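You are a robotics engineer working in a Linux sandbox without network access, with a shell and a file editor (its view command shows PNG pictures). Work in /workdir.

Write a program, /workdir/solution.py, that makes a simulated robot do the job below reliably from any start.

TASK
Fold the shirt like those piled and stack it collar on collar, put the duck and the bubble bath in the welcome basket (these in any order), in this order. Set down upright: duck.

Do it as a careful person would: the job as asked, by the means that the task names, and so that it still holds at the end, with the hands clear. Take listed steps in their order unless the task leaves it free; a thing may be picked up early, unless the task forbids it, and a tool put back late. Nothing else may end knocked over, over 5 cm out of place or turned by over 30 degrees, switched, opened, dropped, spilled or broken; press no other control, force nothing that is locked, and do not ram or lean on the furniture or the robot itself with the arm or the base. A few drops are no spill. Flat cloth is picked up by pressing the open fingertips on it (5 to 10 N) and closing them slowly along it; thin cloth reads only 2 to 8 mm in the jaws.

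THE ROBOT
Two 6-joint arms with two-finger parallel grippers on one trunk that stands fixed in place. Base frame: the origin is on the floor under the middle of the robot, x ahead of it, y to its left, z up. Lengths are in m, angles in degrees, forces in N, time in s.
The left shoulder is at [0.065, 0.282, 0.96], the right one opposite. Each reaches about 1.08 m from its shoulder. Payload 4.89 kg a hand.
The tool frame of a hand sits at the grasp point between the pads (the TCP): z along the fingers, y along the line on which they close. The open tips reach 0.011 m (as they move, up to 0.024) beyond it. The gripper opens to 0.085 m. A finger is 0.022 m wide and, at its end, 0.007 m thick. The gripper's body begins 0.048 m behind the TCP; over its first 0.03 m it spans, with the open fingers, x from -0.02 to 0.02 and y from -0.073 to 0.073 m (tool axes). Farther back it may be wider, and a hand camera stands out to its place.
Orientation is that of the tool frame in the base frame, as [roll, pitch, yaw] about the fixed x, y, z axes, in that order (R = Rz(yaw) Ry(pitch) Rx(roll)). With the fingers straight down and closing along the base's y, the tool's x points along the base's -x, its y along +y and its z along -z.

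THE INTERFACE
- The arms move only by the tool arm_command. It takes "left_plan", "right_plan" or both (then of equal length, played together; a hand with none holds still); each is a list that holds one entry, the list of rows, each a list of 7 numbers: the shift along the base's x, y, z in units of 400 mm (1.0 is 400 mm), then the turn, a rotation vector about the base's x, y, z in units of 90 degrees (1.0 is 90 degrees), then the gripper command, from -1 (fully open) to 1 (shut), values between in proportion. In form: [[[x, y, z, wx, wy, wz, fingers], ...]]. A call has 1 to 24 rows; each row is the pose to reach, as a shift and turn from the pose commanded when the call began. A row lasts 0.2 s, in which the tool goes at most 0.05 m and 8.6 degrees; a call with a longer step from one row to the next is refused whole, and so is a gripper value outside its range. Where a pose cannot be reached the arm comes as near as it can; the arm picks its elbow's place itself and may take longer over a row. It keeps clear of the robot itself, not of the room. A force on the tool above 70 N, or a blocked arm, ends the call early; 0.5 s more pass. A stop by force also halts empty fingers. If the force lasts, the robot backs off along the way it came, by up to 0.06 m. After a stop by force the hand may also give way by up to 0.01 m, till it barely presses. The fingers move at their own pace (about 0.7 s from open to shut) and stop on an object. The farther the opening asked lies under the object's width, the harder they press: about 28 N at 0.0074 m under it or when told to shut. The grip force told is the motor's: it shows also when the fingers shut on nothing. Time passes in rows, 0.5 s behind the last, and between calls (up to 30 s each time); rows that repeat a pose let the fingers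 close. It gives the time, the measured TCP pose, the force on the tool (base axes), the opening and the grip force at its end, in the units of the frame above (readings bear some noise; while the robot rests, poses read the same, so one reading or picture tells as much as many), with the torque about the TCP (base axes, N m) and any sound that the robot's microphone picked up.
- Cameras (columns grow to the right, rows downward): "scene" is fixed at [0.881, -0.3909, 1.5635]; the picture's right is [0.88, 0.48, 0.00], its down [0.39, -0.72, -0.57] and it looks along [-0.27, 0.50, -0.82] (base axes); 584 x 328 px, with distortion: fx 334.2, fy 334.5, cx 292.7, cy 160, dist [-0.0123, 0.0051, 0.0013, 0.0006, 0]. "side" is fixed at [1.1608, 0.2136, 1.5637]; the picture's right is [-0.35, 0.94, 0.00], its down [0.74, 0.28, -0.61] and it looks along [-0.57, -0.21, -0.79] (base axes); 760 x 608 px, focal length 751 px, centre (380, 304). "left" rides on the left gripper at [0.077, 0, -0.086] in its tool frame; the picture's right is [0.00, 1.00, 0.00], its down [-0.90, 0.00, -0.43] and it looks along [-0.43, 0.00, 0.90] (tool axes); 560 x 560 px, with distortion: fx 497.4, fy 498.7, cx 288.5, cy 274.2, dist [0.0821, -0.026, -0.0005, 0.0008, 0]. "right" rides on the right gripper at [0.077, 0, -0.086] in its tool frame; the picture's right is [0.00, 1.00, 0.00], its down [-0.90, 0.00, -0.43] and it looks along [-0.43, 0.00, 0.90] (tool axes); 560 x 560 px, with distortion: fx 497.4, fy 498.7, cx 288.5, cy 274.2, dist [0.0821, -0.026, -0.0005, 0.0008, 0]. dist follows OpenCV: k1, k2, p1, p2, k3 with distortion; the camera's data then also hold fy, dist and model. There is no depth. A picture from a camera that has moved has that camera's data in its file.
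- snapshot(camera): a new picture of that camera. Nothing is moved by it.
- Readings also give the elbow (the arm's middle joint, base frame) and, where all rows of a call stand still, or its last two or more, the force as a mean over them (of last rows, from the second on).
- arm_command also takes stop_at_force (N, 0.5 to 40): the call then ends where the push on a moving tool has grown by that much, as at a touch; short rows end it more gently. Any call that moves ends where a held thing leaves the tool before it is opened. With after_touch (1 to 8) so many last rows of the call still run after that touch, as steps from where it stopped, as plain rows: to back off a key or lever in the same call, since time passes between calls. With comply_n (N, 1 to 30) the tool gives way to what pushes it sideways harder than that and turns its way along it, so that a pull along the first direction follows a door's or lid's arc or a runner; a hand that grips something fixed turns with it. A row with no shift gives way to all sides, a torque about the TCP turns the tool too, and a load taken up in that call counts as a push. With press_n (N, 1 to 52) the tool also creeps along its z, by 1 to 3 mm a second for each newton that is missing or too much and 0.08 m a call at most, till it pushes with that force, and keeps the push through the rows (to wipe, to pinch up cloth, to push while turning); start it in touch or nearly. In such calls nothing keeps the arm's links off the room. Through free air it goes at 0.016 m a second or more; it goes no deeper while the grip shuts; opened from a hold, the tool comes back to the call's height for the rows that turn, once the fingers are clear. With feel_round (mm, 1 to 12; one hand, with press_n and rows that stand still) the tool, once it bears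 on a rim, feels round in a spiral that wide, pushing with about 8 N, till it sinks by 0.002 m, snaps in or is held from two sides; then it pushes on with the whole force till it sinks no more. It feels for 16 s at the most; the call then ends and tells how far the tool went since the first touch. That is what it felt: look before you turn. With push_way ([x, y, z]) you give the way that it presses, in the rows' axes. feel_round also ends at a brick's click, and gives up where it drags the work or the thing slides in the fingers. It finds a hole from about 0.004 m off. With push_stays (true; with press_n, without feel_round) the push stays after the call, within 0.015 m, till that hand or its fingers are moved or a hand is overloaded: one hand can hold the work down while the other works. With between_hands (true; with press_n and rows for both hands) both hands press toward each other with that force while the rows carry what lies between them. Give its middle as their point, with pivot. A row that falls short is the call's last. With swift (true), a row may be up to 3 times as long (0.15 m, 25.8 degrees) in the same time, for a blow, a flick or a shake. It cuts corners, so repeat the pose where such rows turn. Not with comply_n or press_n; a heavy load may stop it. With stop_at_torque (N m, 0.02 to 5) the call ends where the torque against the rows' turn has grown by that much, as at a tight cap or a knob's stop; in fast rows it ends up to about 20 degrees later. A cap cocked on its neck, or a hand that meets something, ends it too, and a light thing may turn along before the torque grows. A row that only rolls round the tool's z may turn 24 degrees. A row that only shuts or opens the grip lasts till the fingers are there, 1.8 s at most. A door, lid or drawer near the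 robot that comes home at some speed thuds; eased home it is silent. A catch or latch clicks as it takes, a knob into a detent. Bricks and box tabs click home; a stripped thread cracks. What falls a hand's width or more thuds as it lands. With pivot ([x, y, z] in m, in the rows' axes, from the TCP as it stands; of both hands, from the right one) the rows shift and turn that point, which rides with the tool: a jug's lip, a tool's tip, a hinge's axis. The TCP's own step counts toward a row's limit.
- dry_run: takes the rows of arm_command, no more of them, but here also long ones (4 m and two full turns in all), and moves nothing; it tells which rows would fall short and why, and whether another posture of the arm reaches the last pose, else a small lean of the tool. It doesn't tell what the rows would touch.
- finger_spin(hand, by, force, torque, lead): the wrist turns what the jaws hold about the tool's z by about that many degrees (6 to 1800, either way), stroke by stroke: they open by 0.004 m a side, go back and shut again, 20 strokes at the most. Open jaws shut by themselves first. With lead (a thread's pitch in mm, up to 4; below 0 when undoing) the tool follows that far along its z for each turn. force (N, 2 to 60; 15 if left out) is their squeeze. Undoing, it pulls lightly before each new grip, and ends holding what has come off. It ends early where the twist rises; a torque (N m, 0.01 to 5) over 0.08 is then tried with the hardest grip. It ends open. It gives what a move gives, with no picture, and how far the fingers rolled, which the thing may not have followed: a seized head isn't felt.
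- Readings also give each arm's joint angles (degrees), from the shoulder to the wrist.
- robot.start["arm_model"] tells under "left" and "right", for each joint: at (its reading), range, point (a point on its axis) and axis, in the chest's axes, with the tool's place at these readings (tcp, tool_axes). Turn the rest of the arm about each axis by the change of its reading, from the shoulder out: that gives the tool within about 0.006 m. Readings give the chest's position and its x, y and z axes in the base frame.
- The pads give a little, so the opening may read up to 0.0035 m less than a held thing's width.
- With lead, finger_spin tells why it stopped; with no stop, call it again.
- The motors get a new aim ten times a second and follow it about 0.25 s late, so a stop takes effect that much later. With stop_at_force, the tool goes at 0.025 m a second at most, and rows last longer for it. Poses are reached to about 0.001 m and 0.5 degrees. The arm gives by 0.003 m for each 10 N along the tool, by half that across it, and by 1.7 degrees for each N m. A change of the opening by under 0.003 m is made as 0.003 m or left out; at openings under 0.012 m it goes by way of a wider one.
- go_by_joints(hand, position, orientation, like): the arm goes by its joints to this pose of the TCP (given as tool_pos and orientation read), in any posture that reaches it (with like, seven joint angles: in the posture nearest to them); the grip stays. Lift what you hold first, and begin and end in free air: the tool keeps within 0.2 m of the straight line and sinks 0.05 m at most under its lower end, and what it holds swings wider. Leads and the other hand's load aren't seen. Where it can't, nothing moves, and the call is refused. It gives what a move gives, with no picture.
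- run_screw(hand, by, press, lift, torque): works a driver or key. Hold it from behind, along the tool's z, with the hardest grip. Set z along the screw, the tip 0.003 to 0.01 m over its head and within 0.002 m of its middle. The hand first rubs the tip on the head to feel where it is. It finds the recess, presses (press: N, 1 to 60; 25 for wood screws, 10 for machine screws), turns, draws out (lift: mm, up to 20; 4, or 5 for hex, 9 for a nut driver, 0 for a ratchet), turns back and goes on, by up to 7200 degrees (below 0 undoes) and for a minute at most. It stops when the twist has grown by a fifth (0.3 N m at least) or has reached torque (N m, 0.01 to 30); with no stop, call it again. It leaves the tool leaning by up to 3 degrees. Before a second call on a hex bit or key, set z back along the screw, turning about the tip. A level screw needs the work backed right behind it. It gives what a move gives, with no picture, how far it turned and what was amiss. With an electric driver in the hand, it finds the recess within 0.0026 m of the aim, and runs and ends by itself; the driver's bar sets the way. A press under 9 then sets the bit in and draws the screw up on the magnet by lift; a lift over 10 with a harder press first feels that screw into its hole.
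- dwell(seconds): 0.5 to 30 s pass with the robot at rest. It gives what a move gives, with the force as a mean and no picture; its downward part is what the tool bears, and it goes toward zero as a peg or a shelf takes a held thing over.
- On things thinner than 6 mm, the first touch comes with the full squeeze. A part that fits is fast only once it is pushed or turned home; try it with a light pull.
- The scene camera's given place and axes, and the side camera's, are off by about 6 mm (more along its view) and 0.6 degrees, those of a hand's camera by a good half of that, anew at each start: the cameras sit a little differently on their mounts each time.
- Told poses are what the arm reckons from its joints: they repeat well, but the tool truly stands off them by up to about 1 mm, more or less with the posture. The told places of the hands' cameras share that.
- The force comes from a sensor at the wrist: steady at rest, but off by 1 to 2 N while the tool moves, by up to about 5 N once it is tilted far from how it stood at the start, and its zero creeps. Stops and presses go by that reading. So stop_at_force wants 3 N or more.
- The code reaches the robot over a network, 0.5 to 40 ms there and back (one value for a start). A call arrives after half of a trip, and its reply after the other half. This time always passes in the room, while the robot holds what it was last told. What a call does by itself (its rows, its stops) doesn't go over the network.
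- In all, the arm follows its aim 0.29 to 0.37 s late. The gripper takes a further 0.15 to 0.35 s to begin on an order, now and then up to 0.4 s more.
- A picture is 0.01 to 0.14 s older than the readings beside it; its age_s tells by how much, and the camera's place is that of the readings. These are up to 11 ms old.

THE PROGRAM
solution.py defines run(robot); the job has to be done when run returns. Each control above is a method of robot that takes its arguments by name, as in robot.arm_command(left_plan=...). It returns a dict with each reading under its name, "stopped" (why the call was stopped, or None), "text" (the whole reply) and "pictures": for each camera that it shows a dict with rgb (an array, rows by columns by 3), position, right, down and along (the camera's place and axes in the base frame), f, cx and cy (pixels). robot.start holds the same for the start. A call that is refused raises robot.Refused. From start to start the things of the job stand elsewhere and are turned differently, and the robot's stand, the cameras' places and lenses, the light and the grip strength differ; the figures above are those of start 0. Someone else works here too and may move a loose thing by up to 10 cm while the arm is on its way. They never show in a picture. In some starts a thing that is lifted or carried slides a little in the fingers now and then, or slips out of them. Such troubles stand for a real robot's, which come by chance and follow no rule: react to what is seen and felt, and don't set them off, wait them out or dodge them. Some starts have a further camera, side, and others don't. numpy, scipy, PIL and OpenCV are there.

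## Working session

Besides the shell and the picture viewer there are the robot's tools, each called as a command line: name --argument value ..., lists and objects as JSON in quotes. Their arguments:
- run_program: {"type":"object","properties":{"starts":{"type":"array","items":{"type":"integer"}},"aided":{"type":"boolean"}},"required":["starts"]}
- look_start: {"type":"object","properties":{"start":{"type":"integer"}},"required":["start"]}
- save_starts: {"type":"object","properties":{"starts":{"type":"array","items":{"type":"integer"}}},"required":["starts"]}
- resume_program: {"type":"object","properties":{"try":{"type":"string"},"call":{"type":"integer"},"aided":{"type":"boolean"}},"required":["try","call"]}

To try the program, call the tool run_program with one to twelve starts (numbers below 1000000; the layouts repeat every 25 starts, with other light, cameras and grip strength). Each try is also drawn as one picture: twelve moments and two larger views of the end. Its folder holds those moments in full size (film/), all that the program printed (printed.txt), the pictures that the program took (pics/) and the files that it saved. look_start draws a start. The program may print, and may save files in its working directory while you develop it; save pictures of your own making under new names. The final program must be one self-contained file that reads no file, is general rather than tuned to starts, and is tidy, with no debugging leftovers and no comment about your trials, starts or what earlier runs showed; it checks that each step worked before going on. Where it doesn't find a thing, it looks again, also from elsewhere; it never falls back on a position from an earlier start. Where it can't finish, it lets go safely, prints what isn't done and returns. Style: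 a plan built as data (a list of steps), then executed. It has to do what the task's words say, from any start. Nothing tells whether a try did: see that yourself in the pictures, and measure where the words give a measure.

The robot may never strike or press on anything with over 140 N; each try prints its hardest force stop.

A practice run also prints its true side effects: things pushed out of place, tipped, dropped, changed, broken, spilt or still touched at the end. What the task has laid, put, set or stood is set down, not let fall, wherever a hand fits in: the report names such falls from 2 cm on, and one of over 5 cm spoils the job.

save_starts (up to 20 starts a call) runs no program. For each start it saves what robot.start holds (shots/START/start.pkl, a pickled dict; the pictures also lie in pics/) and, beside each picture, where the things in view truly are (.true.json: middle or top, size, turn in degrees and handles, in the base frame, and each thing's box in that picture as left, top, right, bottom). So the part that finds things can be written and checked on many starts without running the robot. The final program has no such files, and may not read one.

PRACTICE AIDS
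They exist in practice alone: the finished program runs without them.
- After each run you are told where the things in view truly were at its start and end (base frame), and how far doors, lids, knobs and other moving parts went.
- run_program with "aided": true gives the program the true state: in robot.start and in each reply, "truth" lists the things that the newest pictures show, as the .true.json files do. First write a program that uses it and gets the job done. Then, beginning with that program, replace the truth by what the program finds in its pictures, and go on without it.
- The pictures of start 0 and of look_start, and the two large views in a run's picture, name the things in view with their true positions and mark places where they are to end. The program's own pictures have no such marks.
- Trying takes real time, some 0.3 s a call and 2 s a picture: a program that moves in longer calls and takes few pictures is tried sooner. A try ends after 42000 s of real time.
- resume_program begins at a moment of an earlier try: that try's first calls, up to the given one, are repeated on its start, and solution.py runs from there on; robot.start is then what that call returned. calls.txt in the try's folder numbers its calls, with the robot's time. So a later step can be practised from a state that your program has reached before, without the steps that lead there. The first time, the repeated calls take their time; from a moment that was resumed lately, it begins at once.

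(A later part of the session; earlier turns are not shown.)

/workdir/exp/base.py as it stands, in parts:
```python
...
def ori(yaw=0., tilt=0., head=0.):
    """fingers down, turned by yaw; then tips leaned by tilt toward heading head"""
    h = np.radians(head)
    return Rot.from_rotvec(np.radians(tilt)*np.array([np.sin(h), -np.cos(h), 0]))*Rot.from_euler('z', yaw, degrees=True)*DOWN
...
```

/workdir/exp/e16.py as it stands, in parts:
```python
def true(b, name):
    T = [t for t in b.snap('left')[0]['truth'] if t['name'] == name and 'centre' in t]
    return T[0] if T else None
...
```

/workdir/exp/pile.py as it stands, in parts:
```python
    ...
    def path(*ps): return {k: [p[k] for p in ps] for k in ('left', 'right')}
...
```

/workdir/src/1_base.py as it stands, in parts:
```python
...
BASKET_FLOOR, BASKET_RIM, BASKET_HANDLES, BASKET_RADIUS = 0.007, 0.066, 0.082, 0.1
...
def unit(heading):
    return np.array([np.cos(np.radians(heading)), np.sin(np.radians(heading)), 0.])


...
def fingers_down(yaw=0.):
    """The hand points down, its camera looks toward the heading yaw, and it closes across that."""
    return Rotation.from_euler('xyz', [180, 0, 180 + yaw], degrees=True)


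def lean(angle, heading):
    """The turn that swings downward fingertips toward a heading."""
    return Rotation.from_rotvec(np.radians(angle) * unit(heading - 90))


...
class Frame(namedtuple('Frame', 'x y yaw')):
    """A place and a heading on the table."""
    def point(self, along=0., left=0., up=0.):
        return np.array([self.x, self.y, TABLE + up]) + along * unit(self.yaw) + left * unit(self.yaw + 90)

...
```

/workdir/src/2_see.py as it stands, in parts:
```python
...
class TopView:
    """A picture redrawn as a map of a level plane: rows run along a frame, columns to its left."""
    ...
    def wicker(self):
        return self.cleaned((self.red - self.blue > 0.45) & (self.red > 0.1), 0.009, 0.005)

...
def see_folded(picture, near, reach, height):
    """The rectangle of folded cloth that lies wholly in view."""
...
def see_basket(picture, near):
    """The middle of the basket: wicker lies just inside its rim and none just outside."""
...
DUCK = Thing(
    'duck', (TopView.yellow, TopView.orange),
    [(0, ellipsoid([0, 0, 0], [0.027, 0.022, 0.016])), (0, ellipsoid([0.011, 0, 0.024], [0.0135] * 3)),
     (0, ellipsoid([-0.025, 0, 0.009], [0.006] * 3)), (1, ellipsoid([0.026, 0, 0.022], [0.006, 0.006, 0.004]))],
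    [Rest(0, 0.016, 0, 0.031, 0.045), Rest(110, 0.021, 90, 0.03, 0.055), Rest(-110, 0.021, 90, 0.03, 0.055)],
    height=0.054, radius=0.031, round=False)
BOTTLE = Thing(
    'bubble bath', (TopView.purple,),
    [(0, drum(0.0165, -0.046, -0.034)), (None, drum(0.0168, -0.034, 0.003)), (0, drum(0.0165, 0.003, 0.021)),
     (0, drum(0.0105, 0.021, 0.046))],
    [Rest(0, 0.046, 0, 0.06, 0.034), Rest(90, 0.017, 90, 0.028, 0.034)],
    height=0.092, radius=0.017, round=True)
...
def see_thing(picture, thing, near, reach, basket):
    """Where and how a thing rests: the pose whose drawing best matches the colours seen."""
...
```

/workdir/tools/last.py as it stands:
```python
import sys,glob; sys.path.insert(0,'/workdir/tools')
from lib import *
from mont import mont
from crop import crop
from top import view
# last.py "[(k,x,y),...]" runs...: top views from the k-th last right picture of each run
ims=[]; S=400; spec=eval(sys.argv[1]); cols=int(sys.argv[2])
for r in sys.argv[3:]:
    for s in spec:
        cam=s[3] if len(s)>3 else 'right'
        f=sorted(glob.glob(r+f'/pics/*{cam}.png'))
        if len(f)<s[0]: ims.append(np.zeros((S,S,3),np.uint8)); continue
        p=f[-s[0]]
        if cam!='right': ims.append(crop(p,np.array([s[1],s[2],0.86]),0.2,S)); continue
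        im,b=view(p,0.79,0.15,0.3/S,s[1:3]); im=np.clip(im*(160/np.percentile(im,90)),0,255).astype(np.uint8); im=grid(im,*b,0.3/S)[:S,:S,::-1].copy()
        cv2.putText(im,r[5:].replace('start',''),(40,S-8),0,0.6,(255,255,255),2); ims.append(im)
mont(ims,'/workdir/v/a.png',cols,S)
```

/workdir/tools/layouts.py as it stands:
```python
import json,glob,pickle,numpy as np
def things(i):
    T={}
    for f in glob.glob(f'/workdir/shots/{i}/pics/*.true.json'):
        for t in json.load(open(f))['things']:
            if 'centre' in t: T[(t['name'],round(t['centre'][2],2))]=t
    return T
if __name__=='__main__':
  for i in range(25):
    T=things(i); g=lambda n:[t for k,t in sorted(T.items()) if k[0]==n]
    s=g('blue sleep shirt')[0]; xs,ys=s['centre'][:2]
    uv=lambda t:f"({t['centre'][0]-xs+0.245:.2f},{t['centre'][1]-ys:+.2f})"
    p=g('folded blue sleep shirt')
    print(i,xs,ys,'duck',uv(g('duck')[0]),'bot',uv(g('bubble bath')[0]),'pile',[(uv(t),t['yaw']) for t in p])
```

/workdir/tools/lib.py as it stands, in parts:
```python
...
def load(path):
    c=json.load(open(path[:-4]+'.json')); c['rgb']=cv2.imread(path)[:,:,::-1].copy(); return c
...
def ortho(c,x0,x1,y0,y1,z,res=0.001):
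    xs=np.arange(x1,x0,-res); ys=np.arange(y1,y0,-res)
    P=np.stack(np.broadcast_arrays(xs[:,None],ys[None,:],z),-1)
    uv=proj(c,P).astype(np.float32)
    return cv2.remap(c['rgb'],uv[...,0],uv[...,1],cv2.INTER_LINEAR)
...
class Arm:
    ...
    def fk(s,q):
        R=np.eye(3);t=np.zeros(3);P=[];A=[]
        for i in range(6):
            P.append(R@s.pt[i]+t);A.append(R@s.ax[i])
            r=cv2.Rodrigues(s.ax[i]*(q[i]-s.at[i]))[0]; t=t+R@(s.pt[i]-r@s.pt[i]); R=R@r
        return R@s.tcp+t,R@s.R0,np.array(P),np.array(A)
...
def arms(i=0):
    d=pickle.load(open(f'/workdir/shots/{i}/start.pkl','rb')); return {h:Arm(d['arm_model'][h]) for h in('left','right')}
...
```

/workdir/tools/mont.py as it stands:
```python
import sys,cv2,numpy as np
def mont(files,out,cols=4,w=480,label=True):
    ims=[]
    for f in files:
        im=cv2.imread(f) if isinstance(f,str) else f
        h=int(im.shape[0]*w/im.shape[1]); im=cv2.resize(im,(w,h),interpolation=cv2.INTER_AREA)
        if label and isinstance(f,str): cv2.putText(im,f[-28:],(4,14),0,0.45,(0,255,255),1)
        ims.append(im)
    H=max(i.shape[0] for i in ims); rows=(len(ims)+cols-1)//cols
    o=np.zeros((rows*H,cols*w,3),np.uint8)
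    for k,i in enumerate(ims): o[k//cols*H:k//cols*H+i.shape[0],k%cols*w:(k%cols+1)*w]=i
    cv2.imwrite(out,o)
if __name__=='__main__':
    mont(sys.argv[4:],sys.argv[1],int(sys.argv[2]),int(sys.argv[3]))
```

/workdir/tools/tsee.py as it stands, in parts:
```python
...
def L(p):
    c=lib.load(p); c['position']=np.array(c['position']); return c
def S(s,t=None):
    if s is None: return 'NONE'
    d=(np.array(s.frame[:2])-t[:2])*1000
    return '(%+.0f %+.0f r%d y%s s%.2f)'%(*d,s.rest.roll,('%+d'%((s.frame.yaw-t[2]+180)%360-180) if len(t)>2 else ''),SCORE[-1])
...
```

View /workdir/v/a.png

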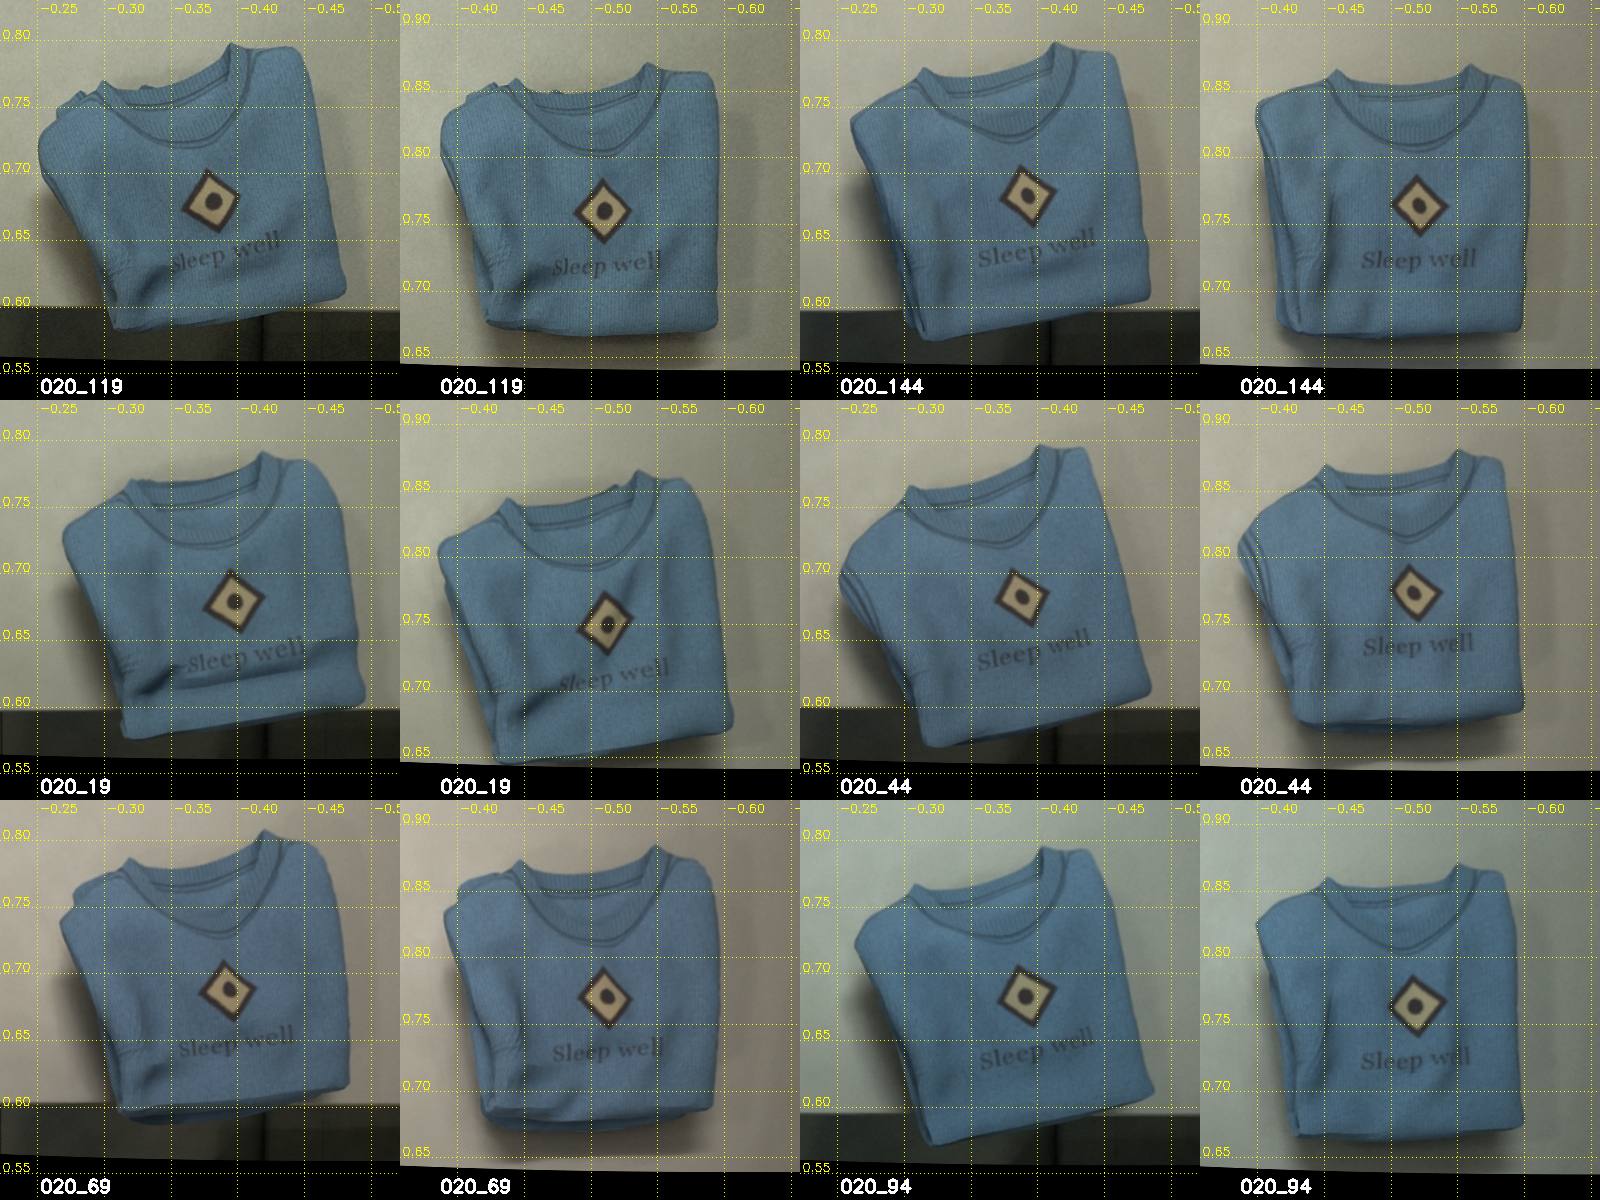

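```bash
cd /workdir && python3 - <<'E'
import sys; sys.path.insert(0,'tools')
from lib import *
np.set_printoptions(precision=4,suppress=True)
for h,A in arms(0).items():
    t,R,P,X=A.fk(A.at); print(h,np.degrees(A.at),np.degrees(A.rng).tolist()); print(P); print(X); print(t)
import json,glob
for f in glob.glob('shots/24/pics/*.true.json'):
    for t in json.load(open(f))['things']: print(f[-20:],t)
E
```

```text
left [ -2.23   6.92  94.88 101.83  89.98  -2.22] [[-170.0, 170.0], [-95.0, 112.0], [2.0, 164.0], [-66.0, 273.0], [-170.0, 170.0], [-175.0, 175.0]]
[[0.06   0.42   0.96  ]
 [0.0654 0.2821 0.96  ]
 [0.1115 0.415  1.3819]
 [0.4949 0.4299 1.3017]
 [0.4998 0.303  1.3017]
 [0.5998 0.3069 1.2018]]
[[ 0.      0.     -1.    ]
 [-0.0389  0.9992  0.    ]
 [-0.0389  0.9992  0.    ]
 [ 0.0389 -0.9992  0.    ]
 [ 0.9992  0.0389  0.0005]
 [-0.0006  0.0003  1.    ]]
[0.5999 0.3068 1.0597]
right [  9.81   1.23 101.24 102.54  89.92   9.84] [[-170.0, 170.0], [-95.0, 112.0], [2.0, 164.0], [-66.0, 273.0], [-170.0, 170.0], [-175.0, 175.0]]
[[ 0.06   -0.42    0.96  ]
 [ 0.0365 -0.284   0.96  ]
 [ 0.0678 -0.4115  1.3849]
 [ 0.445  -0.3464  1.3003]
 [ 0.4233 -0.2212  1.3003]
 [ 0.522  -0.204   1.2004]]
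[[ 0.      0.      1.    ]
 [-0.1703  0.9854  0.    ]
 [-0.1703  0.9854  0.    ]
 [ 0.1703 -0.9854  0.    ]
 [-0.9854 -0.1703 -0.0013]
 [ 0.001   0.0016 -1.    ]]
[ 0.5221 -0.2038  1.0584]
s/000_side.true.json {'name': 'blue sleep shirt', 'centre': [0.895, -0.285, 0.742], 'corners': [[0.988, -0.051, 0.743], [0.685, -0.141, 0.742], [0.695, -0.442, 0.743], [1.004, -0.511, 0.743]], 'top_z': 0.748, 'own_corners': [[0.685, -0.141, 0.742], [0.695, -0.442, 0.743], [1.004, -0.511, 0.743], [0.988, -0.051, 0.743]], 'lies_open': 1.0, 'neck': [1.075, -0.279, 0.742], 'box': [148, 382, 539, 608]}
s/000_side.true.json {'name': 'duck', 'centre': [0.704, 0.139, 0.767], 'size': [0.045, 0.062, 0.054], 'yaw': -126.0, 'tilt': 0, 'foot_top_z': [0.74, 0.793], 'box': [466, 275, 494, 316]}
s/000_side.true.json {'name': 'welcome basket', 'top': [0.9, 0.115, 0.747], 'size': [0.132, 0.132], 'yaw': 0.0}
s/000_side.true.json {'name': 'bubble bath', 'centre': [0.82, -0.076, 0.786], 'size': [0.034, 0.034, 0.092], 'yaw': 69.0, 'tilt': 0, 'foot_top_z': [0.74, 0.832], 'box': [421, 370, 449, 427]}
s/000_side.true.json {'name': 'folded blue sleep shirt', 'centre': [0.817, -0.614, 0.77], 'size': [0.18, 0.199, 0.02], 'yaw': -87.0, 'tilt': 0, 'foot_top_z': [0.76, 0.781], 'box': [3, 573, 95, 608]}
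s/000_side.true.json {'name': 'folded blue sleep shirt', 'centre': [0.824, -0.621, 0.75], 'size': [0.18, 0.199, 0.02], 'yaw': -89.0, 'tilt': 0, 'foot_top_z': [0.737, 0.762]}
/000_scene.true.json {'name': 'blue sleep shirt', 'centre': [0.895, -0.285, 0.742], 'corners': [[0.988, -0.051, 0.743], [0.685, -0.141, 0.742], [0.695, -0.442, 0.743], [1.004, -0.511, 0.743]], 'top_z': 0.748, 'own_corners': [[0.685, -0.141, 0.742], [0.695, -0.442, 0.743], [1.004, -0.511, 0.743], [0.988, -0.051, 0.743]], 'lies_open': 1.0, 'neck': [1.075, -0.279, 0.742], 'box': [101, 110, 261, 233]}
/000_scene.true.json {'name': 'duck', 'centre': [0.704, 0.139, 0.767], 'size': [0.045, 0.062, 0.054], 'yaw': -126.0, 'tilt': 0, 'foot_top_z': [0.74, 0.793], 'box': [316, 192, 343, 214]}
/000_scene.true.json {'name': 'welcome basket', 'top': [0.9, 0.115, 0.747], 'size': [0.132, 0.132], 'yaw': 0.0}
/000_scene.true.json {'name': 'bubble bath', 'centre': [0.82, -0.076, 0.786], 'size': [0.034, 0.034, 0.092], 'yaw': 69.0, 'tilt': 0, 'foot_top_z': [0.74, 0.832], 'box': [233, 163, 248, 193]}
/000_scene.true.json {'name': 'folded blue sleep shirt', 'centre': [0.817, -0.614, 0.77], 'size': [0.18, 0.199, 0.02], 'yaw': -87.0, 'tilt': 0, 'foot_top_z': [0.76, 0.781], 'box': [106, 78, 173, 119]}
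/000_scene.true.json {'name': 'folded blue sleep shirt', 'centre': [0.824, -0.621, 0.75], 'size': [0.18, 0.199, 0.02], 'yaw': -89.0, 'tilt': 0, 'foot_top_z': [0.737, 0.762], 'box': [105, 98, 171, 124]}
/000_right.true.json {'name': 'blue sleep shirt', 'centre': [0.895, -0.285, 0.742], 'corners': [[0.988, -0.051, 0.743], [0.685, -0.141, 0.742], [0.695, -0.442, 0.743], [1.004, -0.511, 0.743]], 'top_z': 0.748, 'own_corners': [[0.685, -0.141, 0.742], [0.695, -0.442, 0.743], [1.004, -0.511, 0.743], [0.988, -0.051, 0.743]], 'lies_open': 1.0, 'neck': [1.075, -0.279, 0.742], 'box': [140, 214, 584, 570]}
/000_right.true.json {'name': 'duck', 'centre': [0.704, 0.139, 0.767], 'size': [0.045, 0.062, 0.054], 'yaw': -126.0, 'tilt': 0, 'foot_top_z': [0.74, 0.793]}
/000_right.true.json {'name': 'welcome basket', 'top': [0.9, 0.115, 0.747], 'size': [0.132, 0.132], 'yaw': 0.0}
/000_right.true.json {'name': 'bubble bath', 'centre': [0.82, -0.076, 0.786], 'size': [0.034, 0.034, 0.092], 'yaw': 69.0, 'tilt': 0, 'foot_top_z': [0.74, 0.832]}
/000_right.true.json {'name': 'folded blue sleep shirt', 'centre': [0.817, -0.614, 0.77], 'size': [0.18, 0.199, 0.02], 'yaw': -87.0, 'tilt': 0, 'foot_top_z': [0.76, 0.781], 'box': [-3, 268, 114, 441]}
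/000_right.true.json {'name': 'folded blue sleep shirt', 'centre': [0.824, -0.621, 0.75], 'size': [0.18, 0.199, 0.02], 'yaw': -89.0, 'tilt': 0, 'foot_top_z': [0.737, 0.762], 'box': [-2, 265, 115, 421]}
s/000_left.true.json {'name': 'blue sleep shirt', 'centre': [0.895, -0.285, 0.742], 'corners': [[0.988, -0.051, 0.743], [0.685, -0.141, 0.742], [0.695, -0.442, 0.743], [1.004, -0.511, 0.743]], 'top_z': 0.748, 'own_corners': [[0.685, -0.141, 0.742], [0.695, -0.442, 0.743], [1.004, -0.511, 0.743], [0.988, -0.051, 0.743]], 'lies_open': 1.0, 'neck': [1.075, -0.279, 0.742]}
s/000_left.true.json {'name': 'duck', 'centre': [0.704, 0.139, 0.767], 'size': [0.045, 0.062, 0.054], 'yaw': -126.0, 'tilt': 0, 'foot_top_z': [0.74, 0.793], 'box': [86, 178, 144, 246]}
s/000_left.true.json {'name': 'welcome basket', 'top': [0.9, 0.115, 0.747], 'size': [0.132, 0.132], 'yaw': 0.0}
s/000_left.true.json {'name': 'bubble bath', 'centre': [0.82, -0.076, 0.786], 'size': [0.034, 0.034, 0.092], 'yaw': 69.0, 'tilt': 0, 'foot_top_z': [0.74, 0.832]}
s/000_left.true.json {'name': 'folded blue sleep shirt', 'centre': [0.817, -0.614, 0.77], 'size': [0.18, 0.199, 0.02], 'yaw': -87.0, 'tilt': 0, 'foot_top_z': [0.76, 0.781]}
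s/000_left.true.json {'name': 'folded blue sleep shirt', 'centre': [0.824, -0.621, 0.75], 'size': [0.18, 0.199, 0.02], 'yaw': -89.0, 'tilt': 0, 'foot_top_z': [0.737, 0.762]}
```

```bash
cd /workdir && cat > tools/geo.py <<'E'
import sys; sys.path.insert(0,'/workdir/tools')
import numpy as np
from scipy.spatial.transform import Rotation as Rot
BASE={'left':np.array([0.06,0.42,0.96]),'right':np.array([0.06,-0.42,0.96])}
def arm(hand,p,R):
    """margin of reach, wrist roll, link points (elbow, wrist1, wrist2, W)"""
    M=R.as_matrix(); z=M[:,2]; W=p-0.242*z; d=W-BASE[hand]; s=-1 if hand=='left' else 1
    q1=np.arctan2(d[1],d[0])-s*np.arcsin(0.130/np.hypot(*d[:2])); f=np.array([np.cos(q1),np.sin(q1),0]); n=np.array([-f[1],f[0],0])
    u=np.cross(z,n); u/=np.linalg.norm(u); P4=W-0.1*u; e=P4-BASE[hand]; r,h=e@f,e[2]; L=np.hypot(r,h)
    c=np.clip((0.425**2+L*L-0.392**2)/(2*0.425*L),-1,1); a=np.arctan2(h,r)+np.arccos(c)
    E=BASE[hand]+0.425*(np.cos(a)*f+np.sin(a)*np.array([0,0,1]))
    roll=np.degrees(np.arctan2(np.cross(u,-M[:,0])@z,u@-M[:,0]))
    return 0.8165-L,roll,[E,P4-s*0.127*n,P4,W]
def box(x,y,z,st=0.01):
    g=[np.linspace(a,b,int(abs(b-a)/st)+2) for a,b in (x,y,z)]; P=np.stack(np.meshgrid(*g),-1).reshape(-1,3)
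    return P[sum((P[:,i]==g[i][0])|(P[:,i]==g[i][-1]) for i in range(3))>=2]
def cyl(r,z0,z1): return np.array([[r*np.cos(a),r*np.sin(a),z] for a in np.arange(0,6.28,0.4) for z in np.arange(z0,z1,0.015)])
FIX=np.vstack([box((-0.02,0.02),(-0.045,0.045),(-0.1,-0.048)),cyl(0.0375,-0.16,-0.078),cyl(0.045,-0.29,-0.16),box((0.066,0.1),(-0.025,0.025),(-0.135,-0.10)),box((-0.057,-0.032),(-0.025,0.025),(-0.14,-0.10))])
def cloud(p,R,w):
    F=[]; tip=0.011+0.013*np.sqrt(max(0,1-(w/0.085)**2))
    for s in(-1,1):
        for z,y,x in ((tip,0.007,0.011),(0,0.008,0.011),(-0.015,0.015,0.013),(-0.03,0.024,0.014),(-0.048,0.03,0.02),(-0.07,0.03,0.02)):
            F+=[[a*x,s*(w/2+b*y),z] for a in(-1,1) for b in(0,1)]
    return p+R.apply(np.vstack([F,FIX])),len(F)
def basket_clear(C,B):
    d=C[:,:2]-B; r=np.hypot(*d.T); h=C[:,2]-0.74
    wall=np.hypot(np.maximum(np.abs(r-0.096)-0.007,0),np.maximum(h-0.07,0))
    hd=np.sqrt(np.maximum(np.abs(d[:,0])-0.035,0)**2+(np.abs(d[:,1])-0.1)**2+np.maximum(h-0.074,0)**2)-0.009
    return min(wall.min(),hd.min())
if __name__=='__main__':
    from lib import arms,ori
    A=arms(0)
    for h,p,R in (('left',[0.85,-0.15,0.76],ori(90,45,-90)),('right',[0.68,-0.44,0.8],ori(105,0)),('left',[0.75,-0.35,1.0],ori(130,45,-50)),('right',[1.02,-0.1,0.76],ori(0,40,0))):
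        q,e=A[h].ik(np.array(p),R,n=200); m,roll,P=arm(h,np.array(p),R); print(round(e,4),np.degrees(q).round(),round(m,3),round(roll),np.round(P[1],3),A[h].fk(q)[2][3].round(3))
E
python3 tools/geo.py
cat > /tmp/opt.py <<'E'
import sys; sys.path.insert(0,'/workdir/tools')
from geo import *
exec(open('/workdir/src/1_base.py').read())
def pose(F,x,z,p,ll,lr=0,g=0.07):
    P=lean(p,F.yaw)
    return {'left':(F.point(x,g,z),P*lean(ll,F.yaw-90)*fingers_down(F.yaw+90)),'right':(F.point(x,-g,z),P*lean(lr,F.yaw-90)*fingers_down(F.yaw+90))}
def path(S,ll,lr): 
    r=0.188
    return [pose(S,0.12,0.265,0,ll,lr)]+[pose(S,0.1-r*np.sin(t),0.065+0.145*np.cos(t),35*t/(np.pi/2),ll,lr) for t in np.radians([0,22,45,68,90])]
for edge in (0.6,0.65):
  for ll in (35,45,52):
    out=[]
    for yaw in (0,10,20,30,40,45):
        y=-0.2
        while min(arm('left',*p['left'])[0] for p in path(Frame(edge+0.07,y-0.002,yaw),ll,0))>0.012: y-=0.002
        ext=0.0995*np.sin(np.radians(yaw))+0.09*np.cos(np.radians(yaw))
        out.append('%d: %.3f/%.3f r%d'%(yaw,y,y+ext+0.097,max(abs(arm('left',*p['left'])[1]) for p in path(Frame(edge+0.07,y,yaw),ll,0))))
    print(edge,ll,*out,sep=' | ')
for xs,ys in ((0.895,-0.335),(0.895,-0.285),(0.845,-0.335)):
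  print(xs,ys)
  for sh in (0.06,0.08,0.1,0.12):
    out=[]
    for ll in (20,25,30,35,40,45):
        F=Frame(xs-0.205-0.03,ys-0.0065+sh,2); p=pose(F,0.195,0.02,0,ll)['left']
        out.append('%d: %+.0f %+.0f b%+.0f'%(ll,1000*arm('left',*p)[0],1000*arm('left',*pose(F,0.195,0.15,0,ll)['left'])[0],1000*basket_clear(cloud(*p,0.05)[0],[xs+0.005,ys+0.4])))
    print(sh,*out,sep=' | ')
E
python3 /tmp/opt.py
```

```text
0.0 [ 18.  78.  34. 129.  48. 115.] 0.034 -115 [0.799 0.172 0.901] [0.799 0.171 0.902]
0.0 [ -14.   32.  102.  135.   90. -119.] 0.303 -119 [ 0.552 -0.539  1.042] [ 0.552 -0.538  1.042]
0.0 [ 39.  67.  27. 138.  82. 172.] 0.022 -172 [ 0.665 -0.075  1.101] [ 0.664 -0.075  1.101]
0.0 [ 13.  80.  34. 153.  98.  10.] 0.034 10 [ 0.818 -0.241  0.882] [ 0.817 -0.241  0.882]
0.6 | 35 | 0: -0.280/-0.093 r123 | 10: -0.348/-0.145 r138 | 20: -0.404/-0.188 r150 | 30: -0.448/-0.223 r162 | 40: -0.444/-0.214 r172 | 45: -0.422/-0.191 r177
0.6 | 45 | 0: -0.322/-0.135 r126 | 10: -0.390/-0.187 r141 | 20: -0.446/-0.230 r154 | 30: -0.490/-0.265 r165 | 40: -0.464/-0.234 r173 | 45: -0.444/-0.213 r177
0.6 | 52 | 0: -0.346/-0.159 r129 | 10: -0.412/-0.209 r145 | 20: -0.468/-0.252 r157 | 30: -0.510/-0.285 r167 | 40: -0.474/-0.244 r174 | 45: -0.454/-0.223 r178
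0.65 | 35 | 0: -0.200/-0.013 r116 | 10: -0.280/-0.077 r132 | 20: -0.344/-0.128 r146 | 30: -0.396/-0.171 r158 | 40: -0.420/-0.190 r169 | 45: -0.398/-0.167 r174
0.65 | 45 | 0: -0.244/-0.057 r119 | 10: -0.326/-0.123 r136 | 20: -0.390/-0.174 r149 | 30: -0.440/-0.215 r161 | 40: -0.442/-0.212 r171 | 45: -0.420/-0.189 r174
0.65 | 52 | 0: -0.270/-0.083 r122 | 10: -0.350/-0.147 r139 | 20: -0.412/-0.196 r153 | 30: -0.462/-0.237 r164 | 40: -0.450/-0.220 r172 | 45: -0.430/-0.199 r175
0.895 -0.335
0.06 | 20: -34 -45 b+74 | 25: -23 -33 b+64 | 30: -13 -21 b+53 | 35: -5 -10 b+41 | 40: +2 -0 b+30 | 45: +8 +8 b+21
0.08 | 20: -23 -34 b+55 | 25: -12 -22 b+46 | 30: -2 -10 b+36 | 35: +6 +0 b+25 | 40: +13 +10 b+14 | 45: +19 +19 b+2
0.1 | 20: -11 -23 b+37 | 25: -1 -11 b+28 | 30: +8 +0 b+19 | 35: +17 +11 b+9 | 40: +24 +20 b-2 | 45: +29 +29 b-8
0.12 | 20: -1 -13 b+20 | 25: +10 -1 b+11 | 30: +19 +10 b+1 | 35: +27 +21 b-7 | 40: +34 +30 b-8 | 45: +39 +38 b-7
0.895 -0.285
0.06 | 20: -6 -18 b+74 | 25: +4 -6 b+64 | 30: +14 +5 b+53 | 35: +22 +16 b+41 | 40: +29 +25 b+30 | 45: +34 +33 b+21
0.08 | 20: +5 -8 b+55 | 25: +15 +4 b+46 | 30: +24 +15 b+36 | 35: +32 +25 b+25 | 40: +38 +35 b+14 | 45: +44 +43 b+2
0.1 | 20: +15 +2 b+37 | 25: +25 +14 b+28 | 30: +34 +25 b+19 | 35: +41 +35 b+9 | 40: +48 +44 b-2 | 45: +53 +52 b-8
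0.12 | 20: +25 +12 b+20 | 25: +34 +23 b+11 | 30: +43 +34 b+1 | 35: +51 +44 b-7 | 40: +57 +53 b-8 | 45: +62 +61 b-7
0.845 -0.335
0.06 | 20: +7 -5 b+74 | 25: +18 +8 b+64 | 30: +29 +21 b+53 | 35: +37 +32 b+41 | 40: +45 +42 b+30 | 45: +50 +51 b+21
0.08 | 20: +19 +7 b+55 | 25: +30 +20 b+46 | 30: +40 +32 b+36 | 35: +49 +43 b+25 | 40: +56 +53 b+14 | 45: +62 +62 b+2
0.1 | 20: +31 +18 b+37 | 25: +42 +31 b+28 | 30: +51 +43 b+19 | 35: +60 +54 b+9 | 40: +67 +64 b-2 | 45: +72 +72 b-8
0.12 | 20: +42 +29 b+20 | 25: +53 +42 b+11 | 30: +62 +53 b+1 | 35: +71 +64 b-7 | 40: +78 +74 b-8 | 45: +83 +83 b-7
```

```bash
cd /workdir && cat > tools/tpile.py <<'E'
import sys,re; sys.path.insert(0,'/workdir/tools')
from tsee import *
for r in sorted(glob.glob('runs/020_*')):
    f=sorted(glob.glob(r+'/pics/*right.png'))[1:]; txt=open(r+'/printed.txt').read()
    out=[]
    R=see_folded(L(f[0]),Frame(0.83,-0.15,0),0.26,0.008); out.append(R and np.round([*R.centre,R.length,R.width],3))
    for tag,p,h in zip(('home','station','laid','back'),f[1:],(0.035,0.035,0.055,0.055)):
        T=eval(re.search(tag+' (.*)',txt).group(1)); F=Frame(*T[0][0],T[0][1])
        R=see_folded(L(p),Frame(F.x+0.01,F.y-0.01,0),0.18,h)
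        if R: d=R.centre.point()-F.point(); out.append('%s a%+.0f l%+.0f y%+.1f %.0fx%.0f'%(tag,1000*d@unit(F.yaw),1000*d@unit(F.yaw+90),R.centre.yaw-F.yaw,1000*R.length,1000*R.width))
        else: out.append(None)
    print(r[9:],*out,sep=' | ')
E
python3 tools/tpile.py; python3 tools/last.py "[(4,0.768,-0.507),(3,0.68,-0.372)]" 4 runs/020_start{19,44}; for s in 4 5 7; do cat runs/023_start$s/printed.txt; ls runs/023_start$s/pics | grep left.png | tr '\n' ' '; done
```

```text
start119 | [ 0.83  -0.161  3.     0.391  0.178] | home a-1 l-3 y-1.5 189x173 | station a-2 l-3 y-0.5 189x174 | laid a+3 l+13 y-2.0 202x207 | back a+3 l+11 y-3.0 200x204
start144 | [ 0.831 -0.147  3.     0.399  0.175] | home a-2 l+6 y-0.5 191x173 | station a-2 l+6 y+0.0 191x174 | laid a+3 l+1 y+0.0 201x203 | back a+2 l-3 y+1.0 200x200
start19 | [ 0.83  -0.154  3.5    0.393  0.175] | home a-2 l-2 y+0.0 191x174 | station a-3 l-2 y-0.5 191x175 | laid a-11 l+5 y+1.5 196x205 | None
start44 | [ 0.827 -0.156  4.     0.391  0.171] | home a-1 l-4 y+0.0 188x172 | station a-2 l-4 y+0.0 188x173 | laid a+4 l+9 y+4.5 201x203 | back a+5 l+9 y+3.5 203x202
start69 | [ 0.831 -0.153  3.     0.388  0.171] | home a+2 l-1 y-0.5 188x171 | station a+2 l+0 y+0.0 188x172 | laid a+10 l+1 y+2.5 203x202 | back a+11 l-1 y+4.5 204x199
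start94 | [ 0.824 -0.154  3.5    0.387  0.169] | home a-6 l-1 y-0.5 187x171 | station a-7 l-1 y-0.5 188x172 | laid a-4 l+1 y+3.5 199x190 | back a-3 l-1 y+3.0 199x189
0.0448 21.5
duck ([0.733, 0.129, 0.758], 111, 162.0)
0.0333 21.1
bubble bath ([0.797, 0.038, 0.756], 91, 88.0)
000_left.png 002_left.png 012_left.png 015_left.png 017_left.png 020_left.png 030_left.png 033_left.png 035_left.png 0.0447 19.8
duck ([0.955, 0.121, 0.765], 111, 121.0)
SHORT left [-0.04  -0.002  0.04 ]
SHORT left [-0.059  0.017  0.037]
0.0325 18.4
bubble bath ([0.799, -0.076, 0.757], 90, -172.0)
000_left.png 002_left.png 012_left.png 015_left.png 017_left.png 019_left.png 029_left.png 032_left.png 034_left.png 0.0448 23.0
duck ([0.748, 0.183, 0.758], 107, 94.0)
0.0331 20.4
bubble bath ([0.791, 0.097, 0.757], 90, 92.0)
000_left.png 002_left.png 012_left.png 015_left.png 017_left.png 020_left.png 030_left.png 033_left.png 035_left.png 
```

View /workdir/v/a.png

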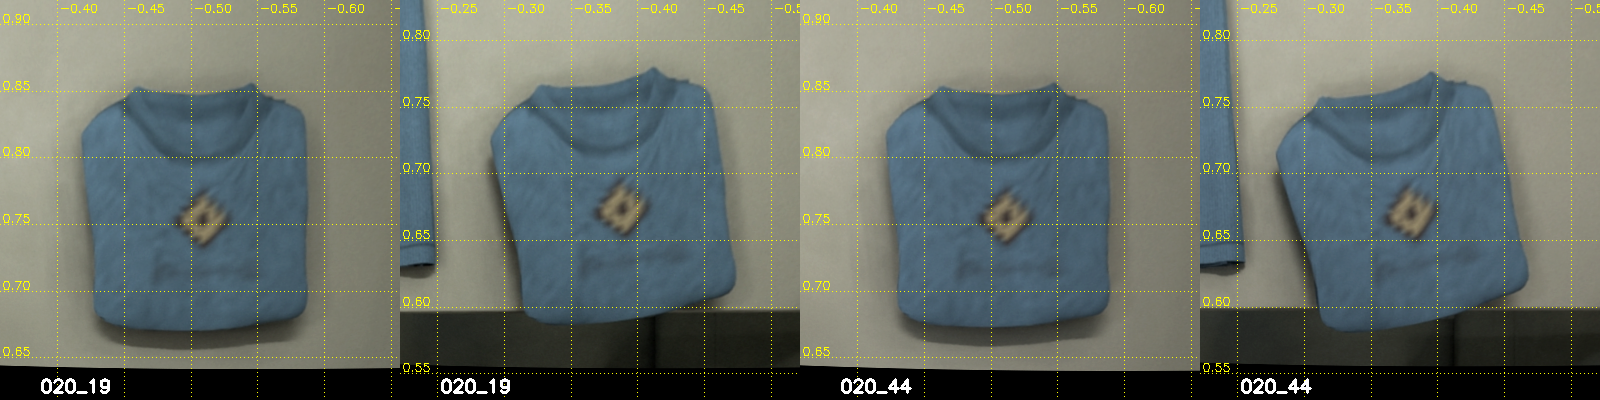

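```bash
cd /workdir && cat > /tmp/t2.py <<'E'
import sys,re; sys.path.insert(0,'/workdir/tools')
from tsee import *
from mont import mont
for i in (4,5,7):
    T=things(i); g=lambda n:[t for k,t in sorted(T.items()) if k[0]==n][0]; s=g('blue sleep shirt')['centre']; Bt=Frame(s[0]+0.005,s[1]+0.4,0)
    f=[L(p) for p in sorted(glob.glob(f'runs/023_start{i}/pics/*left.png'))]; txt=open(f'runs/023_start{i}/printed.txt').read()
    d=eval(re.search('duck (.*)',txt).group(1)); b=eval(re.search('bath (.*)',txt).group(1))
    print(i,'D',*[S(see_thing(f[k],DUCK,Bt,0.35,Bt),[*d[0][:2],d[2]-90]) for k in (2,3,4)],'B',*[S(see_thing(f[k],BOTTLE,Bt,0.35,Bt),[*b[0][:2],b[2]]) for k in (6,7,8)])
ims=[]
for i in (0,1,3,6):
    T=things(i); s=[t for k,t in sorted(T.items()) if k[0]=='blue sleep shirt'][0]['centre']; Bt=Frame(s[0]+0.005,s[1]+0.4,0)
    p=L(sorted(glob.glob(f'runs/022_start{i}/pics/*left.png'))[1]); v=TopView(p,Bt,0.15,BASKET_RIM)
    im=lib.ortho(p,Bt.x-0.15,Bt.x+0.15,Bt.y-0.15,Bt.y+0.15,0.74+BASKET_RIM)[:300,:300,::-1].copy(); m=v.wicker()[::-1,::-1][:300,:300].copy()
    cv2.drawContours(im,cv2.findContours(m,cv2.RETR_LIST,cv2.CHAIN_APPROX_NONE)[0],-1,(0,0,255),1); cv2.circle(im,(150,150),100,(0,255,0),1); ims.append(im)
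mont(ims,'v/a.png',4,400)
E
python3 /tmp/t2.py
```

```text
4 D (-7 +8 r-110 y+158 s0.90) (-6 +10 r-110 y+158 s0.86) (-6 +7 r-110 y+158 s0.86) B (-3 +1 r90 y-8 s0.85) (+0 +3 r90 y-8 s0.89) (+0 +0 r90 y-8 s0.85)
5 D (-1 +13 r-110 y+159 s0.90) (-2 +15 r-110 y+159 s0.87) (-2 +14 r-110 y+159 s0.86) B (-0 +2 r90 y-178 s0.90) (-1 +2 r90 y-178 s0.92) (+1 +2 r90 y-178 s0.91)
7 D (+3 -6 r110 y-174 s0.88) (-2 -12 r110 y-174 s0.88) (+3 -7 r110 y-174 s0.86) B (-3 +4 r90 y-2 s0.88) (-5 -2 r90 y-2 s0.92) (-3 +4 r90 y-2 s0.90)
```

View /workdir/v/a.png

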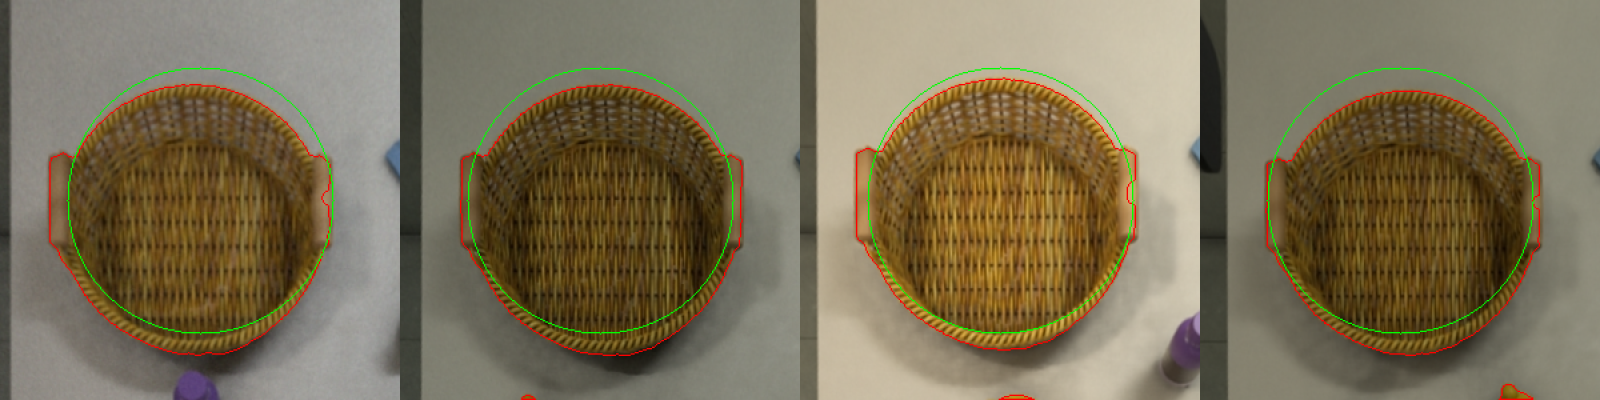

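```bash
cd /workdir && cat > /tmp/t3.py <<'E'
import sys,re; sys.path.insert(0,'/workdir/tools')
import tsee
from tsee import *
for rim,rad in ((0.05,0.104),(0.045,0.105),(0.04,0.106)):
    tsee.BASKET_RIM,tsee.BASKET_RADIUS=rim,rad; E=[]
    for i in (0,1,2,3,4,5,6,7,8,9,13,16):
        T=things(i); s=[t for k,t in sorted(T.items()) if k[0]=='blue sleep shirt'][0]['centre']; Bt=Frame(s[0]+0.005,s[1]+0.4,0)
        f=sorted(glob.glob(f'runs/022_start{i}/pics/*left.png')); 
        E.append([(lambda B:[1000*(B.x-Bt.x),1000*(B.y-Bt.y)] if B else [np.nan]*2)(see_basket(L(f[k]),Bt)) for k in (1,11)])
    E=np.array(E); print(rim,rad,np.nanmean(E,0).round(1).tolist(),np.nanstd(E,0).round(1).tolist(),np.isnan(E).sum())
E
python3 /tmp/t3.py; python3 tools/mont.py v/a.png 4 400 runs/023_start4/pics/012_left.png runs/023_start4/pics/015_left.png runs/022_start3/pics/$(ls runs/022_start3/pics | grep left.png | sed -n 6p) runs/022_start3/pics/$(ls runs/022_start3/pics | grep left.png | sed -n 12p)
```

```text
0.05 0.104 [[-3.8, -0.2], [-5.0, -0.2]] [[2.2, 3.5], [2.6, 3.3]] 0
0.045 0.105 [[-0.8, 0.5], [-1.7, 0.2]] [[2.5, 3.6], [2.6, 3.1]] 0
0.04 0.106 [[2.2, 0.8], [1.2, 0.3]] [[2.2, 3.2], [2.9, 3.2]] 0
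```

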